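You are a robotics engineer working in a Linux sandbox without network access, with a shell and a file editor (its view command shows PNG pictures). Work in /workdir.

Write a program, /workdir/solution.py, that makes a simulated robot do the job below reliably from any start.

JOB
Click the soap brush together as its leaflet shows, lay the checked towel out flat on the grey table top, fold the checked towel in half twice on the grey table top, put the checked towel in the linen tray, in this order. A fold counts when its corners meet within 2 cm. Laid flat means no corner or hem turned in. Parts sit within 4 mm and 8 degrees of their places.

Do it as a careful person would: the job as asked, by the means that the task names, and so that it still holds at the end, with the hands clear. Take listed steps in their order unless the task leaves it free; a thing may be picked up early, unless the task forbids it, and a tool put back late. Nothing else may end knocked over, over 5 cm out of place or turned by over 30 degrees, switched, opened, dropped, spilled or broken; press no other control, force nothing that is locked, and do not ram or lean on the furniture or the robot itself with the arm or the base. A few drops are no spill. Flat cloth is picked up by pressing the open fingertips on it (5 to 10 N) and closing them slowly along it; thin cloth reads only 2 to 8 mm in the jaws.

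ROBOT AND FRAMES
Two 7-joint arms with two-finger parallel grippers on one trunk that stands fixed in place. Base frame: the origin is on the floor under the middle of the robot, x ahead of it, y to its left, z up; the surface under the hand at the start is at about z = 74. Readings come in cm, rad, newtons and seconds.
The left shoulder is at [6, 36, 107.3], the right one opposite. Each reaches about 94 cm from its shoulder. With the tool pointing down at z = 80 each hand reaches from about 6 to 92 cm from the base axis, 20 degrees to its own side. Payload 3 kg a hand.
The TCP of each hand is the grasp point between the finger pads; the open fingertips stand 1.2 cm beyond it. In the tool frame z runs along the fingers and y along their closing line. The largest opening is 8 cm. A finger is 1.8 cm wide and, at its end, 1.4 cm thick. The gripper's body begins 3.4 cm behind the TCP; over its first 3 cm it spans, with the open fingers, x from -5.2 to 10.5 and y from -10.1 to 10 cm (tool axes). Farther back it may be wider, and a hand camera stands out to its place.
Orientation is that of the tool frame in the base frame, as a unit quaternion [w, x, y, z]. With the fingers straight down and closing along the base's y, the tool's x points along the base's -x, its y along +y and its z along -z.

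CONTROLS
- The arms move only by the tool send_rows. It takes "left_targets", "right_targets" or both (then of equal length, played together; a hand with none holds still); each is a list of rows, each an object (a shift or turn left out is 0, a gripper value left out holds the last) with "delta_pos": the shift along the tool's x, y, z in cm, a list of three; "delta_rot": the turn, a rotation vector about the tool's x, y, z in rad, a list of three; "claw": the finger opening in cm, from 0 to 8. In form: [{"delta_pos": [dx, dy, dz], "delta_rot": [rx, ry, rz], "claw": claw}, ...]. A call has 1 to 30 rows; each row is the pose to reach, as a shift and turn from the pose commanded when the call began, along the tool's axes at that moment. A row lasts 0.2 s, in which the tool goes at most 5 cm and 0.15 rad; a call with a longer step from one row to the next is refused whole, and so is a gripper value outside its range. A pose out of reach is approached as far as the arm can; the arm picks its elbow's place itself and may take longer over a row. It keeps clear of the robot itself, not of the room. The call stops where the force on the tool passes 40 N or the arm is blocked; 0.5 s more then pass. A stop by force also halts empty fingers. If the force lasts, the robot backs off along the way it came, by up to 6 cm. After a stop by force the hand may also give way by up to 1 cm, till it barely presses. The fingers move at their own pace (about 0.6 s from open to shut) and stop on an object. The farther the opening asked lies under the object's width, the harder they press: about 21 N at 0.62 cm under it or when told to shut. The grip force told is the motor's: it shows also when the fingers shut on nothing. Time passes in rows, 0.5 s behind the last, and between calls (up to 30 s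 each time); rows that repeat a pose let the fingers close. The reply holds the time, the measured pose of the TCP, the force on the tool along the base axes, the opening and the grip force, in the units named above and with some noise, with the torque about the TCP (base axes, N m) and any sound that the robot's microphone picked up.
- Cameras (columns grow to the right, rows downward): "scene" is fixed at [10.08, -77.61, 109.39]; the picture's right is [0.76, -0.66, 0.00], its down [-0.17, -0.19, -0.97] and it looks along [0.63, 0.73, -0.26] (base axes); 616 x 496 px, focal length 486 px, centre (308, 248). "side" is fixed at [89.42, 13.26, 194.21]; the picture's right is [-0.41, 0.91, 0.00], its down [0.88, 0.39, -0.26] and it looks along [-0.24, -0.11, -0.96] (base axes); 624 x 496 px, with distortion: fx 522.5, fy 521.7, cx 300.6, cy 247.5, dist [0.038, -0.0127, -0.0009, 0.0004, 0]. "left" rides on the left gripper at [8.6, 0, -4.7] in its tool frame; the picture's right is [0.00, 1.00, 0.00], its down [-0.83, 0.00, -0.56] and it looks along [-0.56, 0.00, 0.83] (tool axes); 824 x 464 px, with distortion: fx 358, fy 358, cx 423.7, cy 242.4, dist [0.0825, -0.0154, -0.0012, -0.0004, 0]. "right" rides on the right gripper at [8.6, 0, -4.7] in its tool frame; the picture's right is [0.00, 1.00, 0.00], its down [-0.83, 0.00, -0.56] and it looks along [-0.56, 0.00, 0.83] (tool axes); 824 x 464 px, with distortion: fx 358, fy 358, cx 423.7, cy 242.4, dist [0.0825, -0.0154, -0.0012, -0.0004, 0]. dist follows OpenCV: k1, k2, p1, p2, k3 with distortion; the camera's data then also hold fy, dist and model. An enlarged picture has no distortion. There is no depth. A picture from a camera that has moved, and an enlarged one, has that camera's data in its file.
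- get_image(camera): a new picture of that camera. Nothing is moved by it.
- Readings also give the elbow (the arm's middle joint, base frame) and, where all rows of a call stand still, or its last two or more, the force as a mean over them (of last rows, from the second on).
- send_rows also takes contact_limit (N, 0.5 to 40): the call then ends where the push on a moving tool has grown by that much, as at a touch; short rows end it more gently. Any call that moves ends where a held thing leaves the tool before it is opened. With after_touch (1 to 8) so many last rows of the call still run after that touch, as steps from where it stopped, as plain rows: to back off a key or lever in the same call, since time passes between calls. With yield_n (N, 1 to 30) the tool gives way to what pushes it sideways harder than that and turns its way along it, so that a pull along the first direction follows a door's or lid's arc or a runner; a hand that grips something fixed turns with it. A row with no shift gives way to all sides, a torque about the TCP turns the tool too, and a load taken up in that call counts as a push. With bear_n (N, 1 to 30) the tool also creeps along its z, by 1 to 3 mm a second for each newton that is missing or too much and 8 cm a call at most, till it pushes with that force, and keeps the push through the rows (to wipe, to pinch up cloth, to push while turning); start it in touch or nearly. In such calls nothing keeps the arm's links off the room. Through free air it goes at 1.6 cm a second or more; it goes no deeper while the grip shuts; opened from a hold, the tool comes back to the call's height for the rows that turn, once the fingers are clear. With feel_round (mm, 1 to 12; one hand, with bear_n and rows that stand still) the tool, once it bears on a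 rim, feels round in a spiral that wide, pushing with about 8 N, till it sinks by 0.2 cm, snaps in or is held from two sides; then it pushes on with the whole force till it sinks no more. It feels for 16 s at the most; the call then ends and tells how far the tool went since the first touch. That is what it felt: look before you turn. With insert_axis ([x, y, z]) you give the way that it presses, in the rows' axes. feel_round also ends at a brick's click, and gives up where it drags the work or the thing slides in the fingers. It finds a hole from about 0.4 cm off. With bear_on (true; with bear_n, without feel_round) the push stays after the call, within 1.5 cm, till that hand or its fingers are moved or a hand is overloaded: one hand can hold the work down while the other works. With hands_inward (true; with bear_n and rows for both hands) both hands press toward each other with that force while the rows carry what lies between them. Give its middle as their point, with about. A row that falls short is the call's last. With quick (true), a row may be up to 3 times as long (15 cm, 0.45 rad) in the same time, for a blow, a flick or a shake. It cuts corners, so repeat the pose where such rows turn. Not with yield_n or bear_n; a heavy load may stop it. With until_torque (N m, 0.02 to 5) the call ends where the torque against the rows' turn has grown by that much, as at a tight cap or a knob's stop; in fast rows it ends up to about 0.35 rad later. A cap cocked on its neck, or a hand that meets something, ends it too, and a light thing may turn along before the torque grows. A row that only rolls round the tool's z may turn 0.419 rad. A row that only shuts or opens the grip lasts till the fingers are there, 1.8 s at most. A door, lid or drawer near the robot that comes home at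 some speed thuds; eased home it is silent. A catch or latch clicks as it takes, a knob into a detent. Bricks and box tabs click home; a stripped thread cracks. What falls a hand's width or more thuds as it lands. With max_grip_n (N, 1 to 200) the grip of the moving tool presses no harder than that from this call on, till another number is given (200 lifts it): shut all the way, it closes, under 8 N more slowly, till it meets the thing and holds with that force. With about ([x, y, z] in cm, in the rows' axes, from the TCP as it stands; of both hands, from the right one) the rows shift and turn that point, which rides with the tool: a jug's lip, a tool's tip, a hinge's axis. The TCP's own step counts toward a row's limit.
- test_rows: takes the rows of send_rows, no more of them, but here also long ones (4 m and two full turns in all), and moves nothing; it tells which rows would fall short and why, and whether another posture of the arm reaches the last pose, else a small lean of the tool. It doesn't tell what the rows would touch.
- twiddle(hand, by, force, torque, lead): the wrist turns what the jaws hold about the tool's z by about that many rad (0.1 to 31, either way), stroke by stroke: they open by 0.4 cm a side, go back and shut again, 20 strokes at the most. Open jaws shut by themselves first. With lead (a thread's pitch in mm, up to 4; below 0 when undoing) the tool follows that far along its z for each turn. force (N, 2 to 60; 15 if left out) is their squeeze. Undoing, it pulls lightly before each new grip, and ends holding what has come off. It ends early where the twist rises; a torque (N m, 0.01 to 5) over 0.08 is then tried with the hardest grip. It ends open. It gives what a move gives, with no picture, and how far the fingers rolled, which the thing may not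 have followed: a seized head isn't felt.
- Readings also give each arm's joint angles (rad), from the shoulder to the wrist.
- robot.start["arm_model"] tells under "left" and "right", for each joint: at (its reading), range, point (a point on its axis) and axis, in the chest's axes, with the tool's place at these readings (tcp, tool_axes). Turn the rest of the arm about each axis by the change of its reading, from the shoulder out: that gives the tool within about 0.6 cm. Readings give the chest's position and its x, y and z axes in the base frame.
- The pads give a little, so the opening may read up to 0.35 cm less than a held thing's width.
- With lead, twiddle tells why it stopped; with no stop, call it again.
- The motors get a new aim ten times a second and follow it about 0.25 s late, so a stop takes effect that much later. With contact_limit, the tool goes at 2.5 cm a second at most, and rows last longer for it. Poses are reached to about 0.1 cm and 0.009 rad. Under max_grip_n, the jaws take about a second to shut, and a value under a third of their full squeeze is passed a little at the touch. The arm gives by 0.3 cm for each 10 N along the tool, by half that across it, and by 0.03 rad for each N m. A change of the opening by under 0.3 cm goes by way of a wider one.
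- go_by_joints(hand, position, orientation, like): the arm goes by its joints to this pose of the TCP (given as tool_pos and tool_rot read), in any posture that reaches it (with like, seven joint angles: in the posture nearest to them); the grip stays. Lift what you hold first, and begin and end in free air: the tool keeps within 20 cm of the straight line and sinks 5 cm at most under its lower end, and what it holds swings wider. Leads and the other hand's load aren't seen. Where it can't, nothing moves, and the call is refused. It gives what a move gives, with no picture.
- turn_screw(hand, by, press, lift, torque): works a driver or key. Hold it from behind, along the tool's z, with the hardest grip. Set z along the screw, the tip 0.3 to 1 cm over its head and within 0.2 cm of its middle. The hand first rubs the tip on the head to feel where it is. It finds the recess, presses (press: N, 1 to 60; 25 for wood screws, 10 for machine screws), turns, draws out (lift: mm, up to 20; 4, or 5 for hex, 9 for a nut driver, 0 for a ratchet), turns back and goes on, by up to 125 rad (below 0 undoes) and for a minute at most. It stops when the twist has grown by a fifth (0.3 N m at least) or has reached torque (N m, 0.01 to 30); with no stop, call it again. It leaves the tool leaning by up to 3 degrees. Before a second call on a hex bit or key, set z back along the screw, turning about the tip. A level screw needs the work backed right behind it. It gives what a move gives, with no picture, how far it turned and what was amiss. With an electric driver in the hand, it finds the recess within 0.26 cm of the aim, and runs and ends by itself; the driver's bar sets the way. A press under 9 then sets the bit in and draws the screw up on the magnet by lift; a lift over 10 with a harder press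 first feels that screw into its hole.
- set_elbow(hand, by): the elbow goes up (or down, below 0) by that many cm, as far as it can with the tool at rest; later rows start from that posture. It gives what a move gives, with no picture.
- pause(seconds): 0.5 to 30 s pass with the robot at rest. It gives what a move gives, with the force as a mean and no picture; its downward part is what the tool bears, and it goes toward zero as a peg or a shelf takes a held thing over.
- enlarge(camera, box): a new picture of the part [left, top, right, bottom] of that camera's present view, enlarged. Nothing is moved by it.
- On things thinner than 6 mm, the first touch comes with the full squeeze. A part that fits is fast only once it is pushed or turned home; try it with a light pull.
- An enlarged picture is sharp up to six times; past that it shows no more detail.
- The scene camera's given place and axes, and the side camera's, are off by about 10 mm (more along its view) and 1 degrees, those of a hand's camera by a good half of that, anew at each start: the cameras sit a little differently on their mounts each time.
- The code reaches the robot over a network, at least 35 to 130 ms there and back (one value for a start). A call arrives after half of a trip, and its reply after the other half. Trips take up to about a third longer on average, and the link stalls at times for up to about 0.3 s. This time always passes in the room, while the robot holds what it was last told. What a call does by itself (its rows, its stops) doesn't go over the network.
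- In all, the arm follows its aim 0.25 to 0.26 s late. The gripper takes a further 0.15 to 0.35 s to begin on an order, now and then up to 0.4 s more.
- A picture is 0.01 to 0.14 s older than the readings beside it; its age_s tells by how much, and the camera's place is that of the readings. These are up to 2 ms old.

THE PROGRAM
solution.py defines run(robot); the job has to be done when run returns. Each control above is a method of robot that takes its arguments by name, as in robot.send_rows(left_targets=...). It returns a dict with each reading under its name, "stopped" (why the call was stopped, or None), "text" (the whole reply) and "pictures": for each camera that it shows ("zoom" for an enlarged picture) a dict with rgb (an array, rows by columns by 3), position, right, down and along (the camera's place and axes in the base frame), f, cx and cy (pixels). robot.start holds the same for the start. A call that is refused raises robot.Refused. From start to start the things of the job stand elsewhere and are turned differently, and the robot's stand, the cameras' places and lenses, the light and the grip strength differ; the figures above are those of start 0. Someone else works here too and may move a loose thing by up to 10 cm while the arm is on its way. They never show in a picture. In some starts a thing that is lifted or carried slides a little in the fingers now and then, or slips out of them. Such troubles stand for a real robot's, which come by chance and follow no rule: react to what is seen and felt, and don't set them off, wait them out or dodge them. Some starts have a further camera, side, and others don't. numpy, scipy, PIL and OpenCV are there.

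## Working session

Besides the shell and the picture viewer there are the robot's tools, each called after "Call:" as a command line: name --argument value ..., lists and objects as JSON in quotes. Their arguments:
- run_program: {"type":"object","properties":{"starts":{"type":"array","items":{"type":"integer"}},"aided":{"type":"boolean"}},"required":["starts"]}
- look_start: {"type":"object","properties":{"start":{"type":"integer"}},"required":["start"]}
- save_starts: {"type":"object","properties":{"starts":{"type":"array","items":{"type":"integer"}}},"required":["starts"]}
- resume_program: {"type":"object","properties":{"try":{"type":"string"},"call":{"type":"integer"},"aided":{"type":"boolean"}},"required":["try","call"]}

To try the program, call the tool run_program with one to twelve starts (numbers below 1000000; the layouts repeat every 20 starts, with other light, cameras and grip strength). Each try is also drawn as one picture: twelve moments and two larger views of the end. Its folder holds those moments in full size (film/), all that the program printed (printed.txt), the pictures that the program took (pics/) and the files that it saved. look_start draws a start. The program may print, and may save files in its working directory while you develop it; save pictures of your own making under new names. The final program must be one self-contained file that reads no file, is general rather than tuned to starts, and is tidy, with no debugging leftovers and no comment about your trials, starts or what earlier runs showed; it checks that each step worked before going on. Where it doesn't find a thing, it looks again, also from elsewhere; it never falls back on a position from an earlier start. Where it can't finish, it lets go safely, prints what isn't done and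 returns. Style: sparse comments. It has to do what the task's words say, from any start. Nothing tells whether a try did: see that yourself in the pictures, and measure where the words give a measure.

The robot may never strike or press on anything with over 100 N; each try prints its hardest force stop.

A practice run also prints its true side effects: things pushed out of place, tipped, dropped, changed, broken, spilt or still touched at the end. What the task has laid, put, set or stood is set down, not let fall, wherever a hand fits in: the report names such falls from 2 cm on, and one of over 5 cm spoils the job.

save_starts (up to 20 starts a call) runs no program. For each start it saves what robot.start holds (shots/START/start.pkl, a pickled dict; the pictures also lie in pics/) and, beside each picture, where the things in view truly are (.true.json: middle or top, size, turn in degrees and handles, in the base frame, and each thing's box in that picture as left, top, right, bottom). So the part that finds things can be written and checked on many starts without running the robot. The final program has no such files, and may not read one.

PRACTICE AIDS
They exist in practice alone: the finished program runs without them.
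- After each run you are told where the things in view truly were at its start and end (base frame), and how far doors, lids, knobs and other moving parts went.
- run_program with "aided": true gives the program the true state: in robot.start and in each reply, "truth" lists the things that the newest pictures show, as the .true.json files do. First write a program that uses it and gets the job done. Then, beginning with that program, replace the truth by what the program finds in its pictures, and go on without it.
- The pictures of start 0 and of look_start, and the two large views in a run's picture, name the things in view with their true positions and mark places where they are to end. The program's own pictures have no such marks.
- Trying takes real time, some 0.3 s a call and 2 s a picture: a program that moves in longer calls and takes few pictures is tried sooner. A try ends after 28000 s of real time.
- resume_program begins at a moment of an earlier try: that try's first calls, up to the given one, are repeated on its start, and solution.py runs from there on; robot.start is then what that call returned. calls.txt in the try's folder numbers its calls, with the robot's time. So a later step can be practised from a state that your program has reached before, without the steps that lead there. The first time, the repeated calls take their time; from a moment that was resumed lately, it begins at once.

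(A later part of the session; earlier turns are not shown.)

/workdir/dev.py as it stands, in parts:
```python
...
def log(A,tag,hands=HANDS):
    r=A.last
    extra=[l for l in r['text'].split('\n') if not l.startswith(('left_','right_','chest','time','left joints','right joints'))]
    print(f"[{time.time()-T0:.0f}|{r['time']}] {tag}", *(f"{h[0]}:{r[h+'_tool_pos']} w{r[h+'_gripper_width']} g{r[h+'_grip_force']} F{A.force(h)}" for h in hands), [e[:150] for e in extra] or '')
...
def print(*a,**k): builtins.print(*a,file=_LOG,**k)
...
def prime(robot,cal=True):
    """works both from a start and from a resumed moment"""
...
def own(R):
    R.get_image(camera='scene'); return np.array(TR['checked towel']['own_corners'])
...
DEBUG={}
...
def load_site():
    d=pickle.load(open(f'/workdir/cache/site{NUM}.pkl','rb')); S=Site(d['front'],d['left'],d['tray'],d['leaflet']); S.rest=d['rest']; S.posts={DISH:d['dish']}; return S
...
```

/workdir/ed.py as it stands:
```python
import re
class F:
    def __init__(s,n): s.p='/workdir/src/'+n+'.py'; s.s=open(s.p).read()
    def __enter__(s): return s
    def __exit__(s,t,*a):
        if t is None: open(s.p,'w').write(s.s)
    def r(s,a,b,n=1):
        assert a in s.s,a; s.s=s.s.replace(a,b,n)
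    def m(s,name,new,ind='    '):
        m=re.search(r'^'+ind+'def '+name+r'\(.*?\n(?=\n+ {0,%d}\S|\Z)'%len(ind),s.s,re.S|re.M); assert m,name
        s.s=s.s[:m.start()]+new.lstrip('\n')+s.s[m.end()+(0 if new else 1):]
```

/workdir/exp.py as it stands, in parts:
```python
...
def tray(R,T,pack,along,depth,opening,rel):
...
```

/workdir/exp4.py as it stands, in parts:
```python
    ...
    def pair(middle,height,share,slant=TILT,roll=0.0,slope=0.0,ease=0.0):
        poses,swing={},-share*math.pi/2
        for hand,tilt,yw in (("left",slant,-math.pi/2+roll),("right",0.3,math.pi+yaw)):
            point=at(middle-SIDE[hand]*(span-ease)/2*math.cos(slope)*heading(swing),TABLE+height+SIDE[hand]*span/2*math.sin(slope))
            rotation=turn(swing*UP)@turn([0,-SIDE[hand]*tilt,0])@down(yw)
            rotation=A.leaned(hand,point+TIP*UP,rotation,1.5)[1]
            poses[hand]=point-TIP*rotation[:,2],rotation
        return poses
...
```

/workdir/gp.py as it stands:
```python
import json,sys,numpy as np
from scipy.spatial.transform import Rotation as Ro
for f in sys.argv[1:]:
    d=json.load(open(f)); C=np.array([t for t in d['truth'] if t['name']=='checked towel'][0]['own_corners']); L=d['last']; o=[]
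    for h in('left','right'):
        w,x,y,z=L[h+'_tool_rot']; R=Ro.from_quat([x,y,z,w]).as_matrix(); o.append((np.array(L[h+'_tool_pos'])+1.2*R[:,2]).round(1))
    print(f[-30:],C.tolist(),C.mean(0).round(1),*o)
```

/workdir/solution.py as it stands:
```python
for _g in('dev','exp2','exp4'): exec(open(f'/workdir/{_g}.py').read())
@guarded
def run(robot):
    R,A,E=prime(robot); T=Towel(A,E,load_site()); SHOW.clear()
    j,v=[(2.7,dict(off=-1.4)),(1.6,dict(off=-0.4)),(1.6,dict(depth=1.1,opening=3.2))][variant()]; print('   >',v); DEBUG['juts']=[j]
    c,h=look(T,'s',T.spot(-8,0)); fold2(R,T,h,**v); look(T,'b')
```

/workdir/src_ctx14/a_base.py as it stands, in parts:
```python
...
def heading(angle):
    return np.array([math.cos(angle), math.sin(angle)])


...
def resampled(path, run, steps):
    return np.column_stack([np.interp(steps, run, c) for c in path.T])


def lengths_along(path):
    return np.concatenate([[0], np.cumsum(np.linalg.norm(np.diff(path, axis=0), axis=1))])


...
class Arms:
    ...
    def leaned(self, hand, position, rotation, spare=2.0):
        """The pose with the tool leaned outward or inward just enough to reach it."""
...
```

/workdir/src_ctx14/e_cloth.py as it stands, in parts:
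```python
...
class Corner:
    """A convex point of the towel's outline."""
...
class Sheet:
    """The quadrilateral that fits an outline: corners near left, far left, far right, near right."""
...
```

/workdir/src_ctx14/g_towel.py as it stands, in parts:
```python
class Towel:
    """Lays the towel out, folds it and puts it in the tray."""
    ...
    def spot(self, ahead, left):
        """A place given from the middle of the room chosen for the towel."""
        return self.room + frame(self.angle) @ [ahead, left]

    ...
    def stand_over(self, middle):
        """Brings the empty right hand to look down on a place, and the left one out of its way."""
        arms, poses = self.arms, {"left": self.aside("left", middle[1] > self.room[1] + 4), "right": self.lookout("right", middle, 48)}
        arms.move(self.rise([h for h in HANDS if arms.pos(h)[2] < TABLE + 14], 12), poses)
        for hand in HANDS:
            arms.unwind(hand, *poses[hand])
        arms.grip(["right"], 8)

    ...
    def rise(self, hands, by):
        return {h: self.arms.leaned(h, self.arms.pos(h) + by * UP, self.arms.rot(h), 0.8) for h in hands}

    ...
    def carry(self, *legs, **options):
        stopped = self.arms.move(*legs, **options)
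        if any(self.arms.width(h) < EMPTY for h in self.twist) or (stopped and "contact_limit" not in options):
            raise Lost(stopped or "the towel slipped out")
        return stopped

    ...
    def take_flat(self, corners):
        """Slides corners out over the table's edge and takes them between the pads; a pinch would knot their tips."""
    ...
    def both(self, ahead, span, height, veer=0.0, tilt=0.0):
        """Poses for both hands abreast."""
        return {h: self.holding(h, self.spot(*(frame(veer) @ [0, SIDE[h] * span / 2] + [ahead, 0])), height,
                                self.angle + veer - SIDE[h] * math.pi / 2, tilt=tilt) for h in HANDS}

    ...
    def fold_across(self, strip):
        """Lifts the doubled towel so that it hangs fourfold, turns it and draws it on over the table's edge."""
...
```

View /workdir/v/a.jpg

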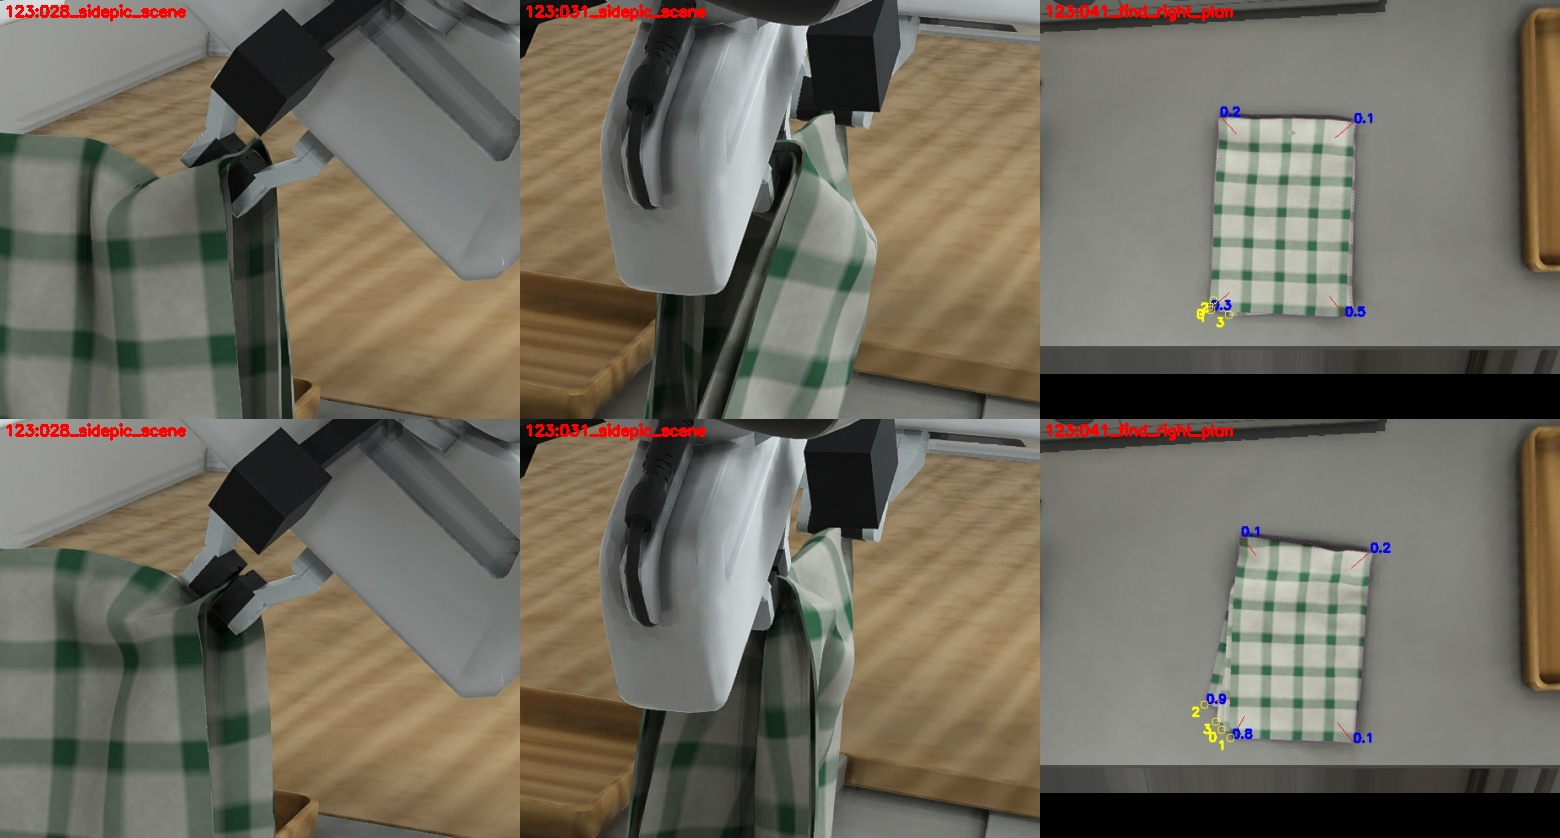

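```bash
cd /workdir && for r in 146 162 161; do python3 gp.py $(ls runs/${r}_*/d/*find_right.json | head -1) | cut -c1-140; done; for s in 164_start124 164_start125 164_start128 151_start107 164_start127; do c=$(grep "STAGE.*PAIRS" runs/$s/log.txt | head -1 | sed 's/.*@\([0-9]*\).*/\1/'); python3 gp.py runs/$s/d/${c}_*right.json | cut -c1-140; done; for r in 146 161; do python3 gp.py runs/${r}_*/d/*scene.json | cut -c1-180; done; ls runs/164_start124/d | grep -n scene | tail -4; diff <(grep -n "SCOOP =" src_ctx12b/e_cloth.py src_ctx13/e_cloth.py) /dev/null
```

```text
_start79/d/006_find_right.json [[54.4, 22.6, 74.5], [54.2, 22.3, 74.5], [53.7, -25.0, 74.5], [54.0, -24.7, 74.1]] [54.1 -1.2 74.4] [ 52.1  5
_start79/d/006_find_right.json [[54.4, 22.6, 74.5], [54.2, 22.3, 74.5], [53.7, -25.0, 74.5], [54.0, -24.7, 74.1]] [54.1 -1.2 74.4] [ 67.9  2
start119/d/006_find_right.json [[54.4, -25.2, 74.1], [54.3, -24.7, 74.3], [53.8, 22.7, 74.3], [54.1, 22.3, 74.1]] [54.2 -1.2 74.2] [ 68.2  3
start124/d/187_find_right.json [[51.4, 26.6, 74.1], [51.3, 26.6, 74.3], [48.9, -20.6, 74.2], [49.0, -20.6, 74.1]] [50.2  3.  74.2] [ 63.2  3
start125/d/351_find_right.json [[39.1, 20.0, 74.1], [39.5, 18.7, 75.2], [39.0, -27.8, 74.3], [39.2, -27.7, 74.1]] [39.2 -4.2 74.4] [ 52.4  2
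start128/d/203_find_right.json [[44.4, -19.7, 74.2], [44.5, -20.0, 74.1], [45.9, 27.3, 74.1], [45.8, 27.7, 74.3]] [45.2  3.8 74.2] [ 56.8  3
start107/d/280_find_right.json [[46.3, 32.7, 74.1], [46.2, 32.4, 74.4], [44.0, -14.9, 74.7], [44.2, -14.8, 74.1]] [45.2  8.8 74.3] [ 57.6  3
start127/d/210_find_right.json [[44.2, -14.4, 74.1], [44.1, -14.2, 74.2], [45.9, 33.1, 74.2], [46.3, 33.1, 74.1]] [45.1  9.4 74.2] [ 57.3  3
rt119/d/027_sidepic_scene.json [[42.9, 9.3, 81.9], [41.2, 8.7, 82.0], [44.2, 7.7, 79.2], [43.1, 6.4, 78.5]] [42.8  8.  80.4] [ 42.9   4.7 101. ] [ 43.   -7.3 101. ]
rt119/d/030_sidepic_scene.json [[56.3, 9.4, 74.3], [56.1, 8.8, 74.5], [57.2, 9.8, 74.1], [56.7, 9.1, 74.2]] [56.6  9.3 74.3] [76.3  4.7 75.7] [76.3 -6.8 75.5]
93:147_sidepic_scene.json
94:147_sidepic_scene.png
103:168_sidepic_scene.json
104:168_sidepic_scene.png
1,2d0
< src_ctx12b/e_cloth.py:12:SCOOP = ((-4.5, 9, 0), (-5.5, 3, 0.1), (-5, -0.5, 0.52), (-3, -2.6, 0.64), (-0.6, -3.0, TILT),
< src_ctx13/e_cloth.py:13:SCOOP = ((-7, 8, 1.2), (-6, 1, 0.5), (-3, -2.6, 0), (-0.6, -3.0, 0), (-0.7, -0.4, 0), (-0.2, 0.6, 0), (0.5, 1.3, 0))Traceback (most recent call last):
  File "/workdir/gp.py", line 4, in <module>
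    d=json.load(open(f)); C=np.array([t for t in d['truth'] if t['name']=='checked towel'][0]['own_corners']); L=d['last']; o=[]
                ~~~~^^^
FileNotFoundError: [Errno 2] No such file or directory: 'runs/146_*/d/*scene.json'
```

```bash
cd /workdir && python3 gp.py runs/169_*/d/*sidepic*.json runs/170_*/d/*sidepic*.json | cut -c1-180; python3 - <<'EOF'
import cv2,json,numpy as np
ims=[]
for f in ('runs/169_start123/d/028_sidepic_scene','runs/169_start123/d/031_sidepic_scene'):
    im=cv2.imread(f+'.png'); print(im.shape); h,w=im.shape[:2]; im=im[h//5:,w//5:w*3//4]; im=np.uint8(255*(im/255.)**0.55); ims.append(cv2.resize(im,None,fx=1.7,fy=1.7))
cv2.imwrite('v/a.jpg',np.hstack(ims))
EOF
```

```text
rt123/d/028_sidepic_scene.json [[36.9, 13.2, 81.8], [37.2, 12.6, 81.8], [37.7, 12.7, 79.5], [39.9, 11.1, 77.4]] [37.9 12.4 80.1] [ 42.7  10.7 100.1] [53.4 10.6 99.9]
rt123/d/031_sidepic_scene.json [[35.8, 22.0, 81.7], [35.1, 21.5, 81.7], [35.4, 20.6, 79.1], [34.0, 18.5, 77.2]] [35.1 20.6 79.9] [33.7 16.2 99.9] [33.8  5.2 99.9]
rt123/d/028_sidepic_scene.json [[39.0, 8.9, 78.9], [38.9, 8.8, 79.2], [38.5, 14.5, 79.8], [40.5, 14.4, 78.2]] [39.2 11.6 79. ] [ 42.6  10.7 100. ] [ 54.6  10.8 100. ]
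rt123/d/031_sidepic_scene.json [[30.1, 20.3, 79.6], [30.1, 20.1, 79.4], [37.2, 20.4, 79.6], [37.0, 18.7, 78.0]] [33.6 19.9 79.2] [33.8 16.6 99.9] [ 33.7   4.5 100. ]
(496, 616, 3)
(496, 616, 3)
```

View /workdir/v/a.jpg

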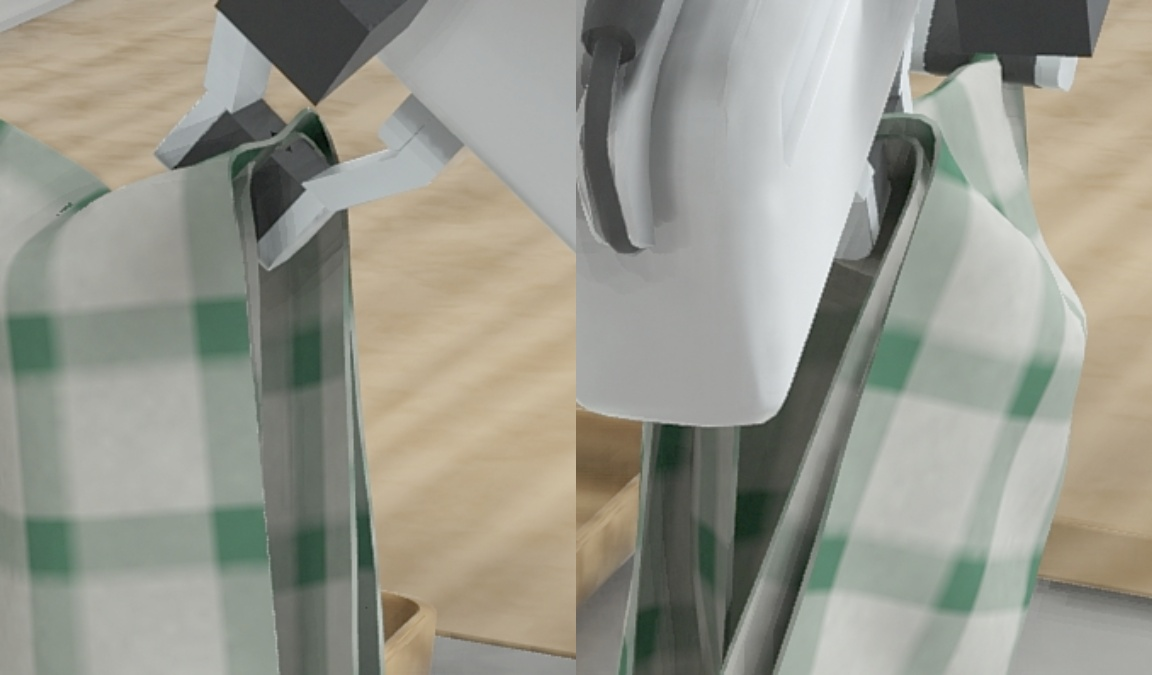

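```bash
cd /workdir && python3 - <<'EOF'
exec(open('dev.py').read())
for L in range(20):
    fs=[n for n in range(140,-1,-1) if n%20==L and os.path.exists(f'cache/site{n}.pkl')]
    if not fs: print(L,'none'); continue
    NUM=fs[0]; S=load_site(); T=Towel(None,None,S); print(L,NUM,'front',round(S.front,1),'room',T.room.round(),'ang',round(T.angle,2),'tray',S.tray[0].round(),round(S.tray[1],2),'dish',S.posts[DISH][0].round(),'left',round(S.left))
EOF
cat jt.py | head -30; grep -n "turn" -A26 runs/164_start122/log.txt | cut -c1-250 | grep -v truth | head -50
```

```text
0 120 front 42.2 room [61.  9.] ang 0.02 tray [ 72. -29.] -0.03 dish [56. 48.] left 53
1 121 front 47.2 room [65. -4.] ang 0.0 tray [ 72. -42.] -0.14 dish [65. 33.] left 38
2 122 front 47.0 room [66. -1.] ang 0.0 tray [ 72. -40.] 0.1 dish [66. 33.] left 38
3 123 front 42.0 room [61. 11.] ang 0.02 tray [ 66. -28.] 0.03 dish [61. 48.] left 53
4 124 front 47.0 room [66.  2.] ang 0.0 tray [ 78. -37.] -0.17 dish [65. 38.] left 43
5 125 front 37.1 room [56. -4.] ang 0.02 tray [ 60. -42.] 0.1 dish [56. 33.] left 38
6 126 front 52.2 room [71.  6.] ang 0.0 tray [ 83. -32.] -0.03 dish [69. 43.] left 48
7 127 front 42.0 room [61.  8.] ang 0.02 tray [ 62. -30.] 0.1 dish [59. 44.] left 48
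8 128 front 42.0 room [61.  4.] ang 0.04 tray [ 64. -35.] 0.14 dish [61. 38.] left 43
9 129 front 42.2 room [60.  6.] ang 0.02 tray [ 72. -31.] 0.14 dish [59. 43.] left 48
10 130 front 32.0 room [51. -4.] ang 0.02 tray [ 53. -42.] 0.03 dish [50. 33.] left 38
11 131 front 47.2 room [66. 14.] ang 0.0 tray [ 72. -24.] -0.07 dish [66. 49.] left 53
12 112 front 32.1 room [51. -1.] ang 0.02 tray [ 52. -40.] 0.14 dish [51. 33.] left 38
13 113 front 42.2 room [61. -4.] ang 0.0 tray [ 72. -42.] -0.03 dish [61. 33.] left 38
14 114 front 37.0 room [56. -3.] ang 0.0 tray [ 63. -42.] 0.17 dish [56. 34.] left 38
15 115 front 42.1 room [61. -1.] ang 0.02 tray [ 74. -39.] 0.03 dish [61. 39.] left 43
16 116 front 47.2 room [66. 10.] ang 0.0 tray [ 70. -29.] -0.07 dish [66. 48.] left 53
17 117 front 46.9 room [65. -2.] ang 0.02 tray [ 68. -40.] 0.0 dish [66. 38.] left 43
18 118 front 42.0 room [ 61. -11.] ang 0.0 tray [ 73. -49.] 0.0 dish [60. 28.] left 33
19 119 front 52.2 room [71. -1.] ang 0.0 tray [ 74. -39.] -0.07 dish [71. 38.] left 43
import json,glob,sys
for f in sorted(glob.glob(f'/workdir/runs/{sys.argv[1]}*/d/*.json'))[slice(*map(int,sys.argv[2:])) if sys.argv[2:] else slice(None)]:
    d=json.load(open(f))['last']; print(f.split('/')[-1][:14],*(str([round(v) for v in d[h+'_tool_pos']])+str([round(v,1) for v in d[h+'_joint angles']]) for h in('left','right')))
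253:   > turn 0.11 0.11
254-219 [662|376.2] touch<drag l:[53.1,20.6,77.8] w0.61 g0 F[0,0,1] r:[52.2,-22.4,77.7] w3.18 g0 F[0,0,1]
255-220 [664|377.6] touch<drag l:[53.3,20.4,75.6] w0.61 g0 F[0,0,0] r:[52.6,-22.5,75.7] w0.79 g0 F[0,-1,1]
256-221 [666|379.4] touch<drag l:[53.3,20.5,75.4] w0.61 g0 F[-1,1,5] r:[52.6,-22.4,75.4] w0.53 g0 F[0,0,4]
257-222 [671|381.6] slide<drag l:[47.6,20.5,75.4] w0.61 g0 F[1,0,4] r:[47.7,-22.5,75.4] w0.55 g0 F[1,0,4]
258-223 [679|385.8] take_jutting<take_flat l:[42.3,20.6,77.9] w8.02 g0 F[0,0,0]
259-224 [684|388.8] take_jutting<take_flat l:[48.6,21.2,78.8] w8.02 g0 F[-1,0,1]
260-225 [691|392.0] take_jutting<take_flat l:[45.5,21.4,76.2] w2.28 g0 F[0,0,0]
261-226 [693|392.9] take_jutting<take_flat l:[45.5,21.3,76.2] w0.59 g0 F[0,0,0]
262-227 [695|394.1] take_hold<take_jutting l:[45.5,21.3,77.0] w0.19 g20 F[0,0,0]
263-   > pinched l 0.19
264-228 [703|398.1] take_jutting<take_flat r:[42.4,-22.5,78.1] w8.01 g0 F[0,-1,1]
265-229 [706|399.3] take_jutting<take_flat r:[43.5,-22.8,76.8] w8.01 g0 F[0,-1,0] right hand out of reach, approached as far as the arm can: row 2 (row 2: joint 6 at its end (1 is at the shoul
266-   > LOST the hand fell short of its aim
267-230 [710|401.9] release<let_go l:[45.5,21.3,77.0] w4.95 g0 F[0,0,0] r:[43.5,-22.8,76.7] w5.05 g0 F[0,0,1]
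268-231 [714|405.8] stand_over<find l:[63.1,30.2,111.9] w4.95 g0 F[0,1,0] r:[61.4,-0.9,114.1] w5.05 g0 F[0,1,1]
269-232 [715|408.4] unwind<stand_over l:[63.1,30.1,111.9] w4.95 g0 F[0,1,0] r:[61.4,-1.0,114.2] w5.05 g0 F[0,0,0]
270-233 [716|409.6] stand_over<find r:[61.4,-1.0,114.2] w8.0 g0 F[0,0,2]
272-     sheet mid [60.32 -0.64] L[47.09 47.06] W[27.69 27.6 ] rag 0.6 blunt [0.2 0.1 0.2 0. ] area 1305
273-235 [718|410.9] stand_over<find l:[63.0,30.0,112.0] w4.95 g0 F[-1,0,0] r:[59.7,-0.7,114.4] w8.0 g0 F[0,0,1]
274-236 [718|411.8] stand_over<find r:[59.7,-0.7,114.4] w8.0 g0 F[0,0,0]
275-     sheet mid [60.3  -0.67] L[47.1 47. ] W[27.7 27.6] rag 0.7 blunt [0.2 0.1 0.3 0. ] area 1305
276-STAGE -1 @237 mid[-6.  0.] L[47.1 47. ] W[27.7 27.6] r0.7 b0.3 a0.837 open 0.89 dg 2.7/3.6
277-238 [721|415.4] pick_up<unravel r:[51.8,-56.8,111.9] w8.0 g0 F[0,0,0]
278-239 [723|417.9] touch<pinch l:[69.4,18.1,80.3] w4.47 g0 F[0,0,1]
279-240 [725|420.4] touch<pinch l:[69.3,18.0,75.7] w4.47 g0 F[0,0,0]
--
371:   > turn 0.2 0.19
372-315 [1058|603.4] touch<drag l:[58.6,27.8,78.1] w0.62 g0 F[0,0,0] r:[55.8,-15.1,77.7] w0.76 g0 F[-1,0,1]
373-316 [1059|604.8] touch<drag l:[58.6,27.9,76.0] w0.62 g0 F[0,-1,0] r:[55.6,-15.2,75.7] w0.76 g0 F[0,1,0]
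374-317 [1063|606.6] touch<drag l:[58.7,27.8,75.8] w0.62 g0 F[0,0,-1] r:[55.7,-15.2,75.4] w0.54 g0 F[0,0,7]
375-318 [1069|609.9] slide<drag l:[48.4,27.3,75.7] w0.62 g0 F[0,0,2] r:[47.9,-15.2,75.5] w0.58 g0 F[1,-1,1] stops so far: 1, the hardest at 43 N stopped in row 12 (left hand): the force on the tool passed its limit at 43 N (the readings are from afte
376-319 [1071|610.7] slide<drag l:[48.4,27.3,75.6] w0.63 g0 F[1,0,5] r:[47.9,-15.2,75.4] w0.58 g0 F[0,1,1] stops so far: 1, the hardest at 43 N
377-320 [1078|615.4] take_jutting<take_flat l:[42.4,27.8,78.0] w7.99 g0 F[0,0,0] stops so far: 1, the hardest at 43 N
378-321 [1083|618.4] take_jutting<take_flat l:[48.6,28.3,78.6] w7.99 g0 F[0,0,-1] stops so far: 1, the hardest at 43 N
379-322 [1089|621.6] take_jutting<take_flat l:[45.5,28.4,76.3] w2.16 g0 F[0,-1,-1] stops so far: 1, the hardest at 43 N
380-323 [1090|622.5] take_jutting<take_flat l:[45.5,28.4,76.3] w0.0 g5 F[0,0,0] stops so far: 1, the hardest at 43 N
381-324 [1092|623.7] take_hold<take_jutting l:[45.5,28.4,77.1] w0.0 g6 F[0,1,0] stops so far: 1, the hardest at 43 N
382-   > pinched l 0.0
383-325 [1094|624.9] release<take_hold l:[45.5,28.4,77.1] w4.01 g0 F[0,0,0] stops so far: 1, the hardest at 43 N
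384-   > LOST the pinch did not take the cloth as it should
385-326 [1097|626.4] release<let_go l:[45.5,28.4,77.1] w5.04 g0 F[0,0,1] r:[47.9,-15.2,75.5] w4.95 g0 F[0,1,1] stops so far: 1, the hardest at 43 N
386-327 [1103|631.7] stand_over<find l:[63.2,29.9,112.0] w5.04 g0 F[1,0,0] r:[61.3,-1.0,114.2] w4.97 g0 F[0,1,0] stops so far: 1, the hardest at 43 N
387-328 [1105|635.5] unwind<stand_over l:[63.0,30.0,112.0] w5.04 g0 F[1,0,0] r:[61.3,-1.0,114.2] w4.97 g0 F[0,0,0] stops so far: 1, the hardest at 43 N
388-329 [1106|636.7] stand_over<find r:[61.3,-1.0,114.2] w7.99 g0 F[0,0,0] stops so far: 1, the hardest at 43 N
390-     sheet mid [60.66  4.25] L[47.69 47.3 ] W[28.34 28.3 ] rag 0.6 blunt [0.1 0.2 0.3 0.2] area 1349
391-331 [1108|640.0] stand_over<find l:[52.1,55.0,112.0] w5.04 g0 F[0,0,0] r:[58.0,4.0,114.3] w7.99 g0 F[0,0,0] stops so far: 1, the hardest at 43 N
392-332 [1109|641.6] stand_over<find r:[57.9,4.2,114.3] w7.99 g0 F[0,0,0] stops so far: 1, the hardest at 43 N
393-     sheet mid [60.7  4.2] L[47.68 47.3 ] W[28.49 28.35] rag 0.6 blunt [0.1 0.3 0.3 0.2] area 1352
394-STAGE -1 @333 mid[-5.  5.] L[47.7 47.3] W[28.5 28.3] r0.6 b0.3 a0.866 open 0.88 dg 2.4/5.2
```

```bash
cd /workdir && sed -n 265p runs/164_start122/log.txt | cut -c200-420; sed -n 375p runs/164_start122/log.txt | cut -c240-420; python3 - <<'EOF'
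from ed import F
with F('g_towel') as f:
    f.r("""        span, brink = self.span() - 0.8, np.array([self.site.brink, max(taken[1], -3)])
""","""        leftmost = max(np.interp(self.site.front, (32, 42, 47), (-3, 1, 10)), self.room[1] - 9)
        span, brink = self.span() - 0.8, np.array([self.site.brink, np.clip(taken[1], -3, leftmost)])
""")
    f.r("""        self.carry(*(pair(brink + [run, 0], height, 1, slant) for run, height, slant in path[:3]), speed=13)
        DEBUG["pic"](*HANDS)
        self.carry(*(pair(brink + [run, 0], height, 1, slant) for run, height, slant in path[3:]), speed=13)
        DEBUG["pic"](*HANDS)
""","""        DEBUG["hang"]()
        self.carry(*(pair(brink + [run, 0], height, 1, slant) for run, height, slant in path), speed=13)
""")
EOF
cat >> dev.py <<'EOF'
DEBUG['hang']=lambda:None
def hanging(R):
    def f(): C=own(R); m=C.mean(0); print('   > HANG y',(C-m)[:,1].round(1),'z',(C-m)[:,2].round(1))
    DEBUG['hang']=f
EOF
cat > dry.py <<'EOF'
for _g in('dev','exp2'): exec(open(f'/workdir/{_g}.py').read())
@guarded
def run(robot):
    global NUM,EMPTY
    R,A,E=prime(robot); NUM=[130,112,125,114,120,123,118,113,122,131,121,126][(NUM-6)//20]; S=load_site(); T=Towel(A,E,S); SHOW.clear(); SHOW.add('joints'); EMPTY=-1
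    print('RES layout',NUM%20,round(S.front),T.room.round())
    def touch(st,press,clear=0):
        T.carry({h:A.leaned(h,s[0]+12*UP,s[1],0.8) for h,s in st.items()},{h:A.leaned(h,s[0]+(6 if s[0][0]>48 else 0.5)*UP,s[1],0.3) for h,s in st.items()})
    def slide(steps,press): T.carry({h:A.pos(h)+at(o[-1][0],0) for h,o in steps.items()})
    T.touch,T.slide=touch,slide; T.take_hold=lambda tw,th:T.twist.update(tw)
    def rect(mid,w):
        c=np.array([[-1,1],[1,1],[1,-1],[-1,-1],[-1,1]])*[w/2,LONG/2]+mid; r=lengths_along(c); return resampled(c,r,np.arange(0,r[-1],0.1))
    class Fake: pass
    def find(e): T.stand_over(e); f=Fake(); f.outline=rect([S.brink-1.6+8.25,e[1]],16.5); return f
    T.find=find
    def turnover():
        T.take_flat({h:Corner(T.spot(-16.5,23.5*SIDE[h]),heading(-0.785*SIDE[h]),0) for h in HANDS}); T.twist=dict.fromkeys(HANDS,0.0)
        T.carry(T.rise(HANDS,8),T.both(-8,39,30),T.both(-13,39,38)); b=S.front-T.room[0]; T.carry(T.both(b-6,43,38),T.both(b-6,43,22),T.both(-10,43,12))
    for name,f in (('turn',turnover),('fold',lambda:T.fold_across(Sheet(rect(T.spot(-8,0),16.5))))):
        T.stand_over(T.room); T.twist={}
        try: f(); print('RES',name,'ok')
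        except Lost as e: print('RES',name,'LOST',str(e)[:90])
EOF
cp dry.py solution.py; cat > dr.py <<'EOF'
import glob,re,sys,json
import numpy as np
for d in sorted(glob.glob(f'runs/{sys.argv[1]}_*'),key=lambda d:int(d.split('start')[1])):
    J={'l':[],'r':[]}; prev=''
    for l in open(d+'/log.txt'):
        js=re.findall(r'\[(?:-?\d\.\d,){6}-?\d\.\d\]',l); hs=re.findall(r' ([lr]):\[',l)
        for h,j in zip(hs,js): J[h].append(json.loads(j))
        if l.startswith('RES layout'): print(l.strip())
        elif l.startswith('RES'):
            print('  ',l.strip()[4:],*(f"{h}: j1 {abs(np.array(J[h])[:,0]).max()} j2 {np.array(J[h])[:,1].min()} j3 {abs(np.array(J[h])[:,2]).max()} j4 {np.array(J[h])[:,3].max()} j5 {abs(np.array(J[h])[:,4]).max()} j6 {np.array(J[h])[:,5].max()}" for h in 'lr')); J={'l':[],'r':[]}
            if 'LOST' in l: print('      ',prev.strip()[:400])
        elif 'Error' in l: print(l)
        if js: prev=l
EOF
```

```text
om after the
```

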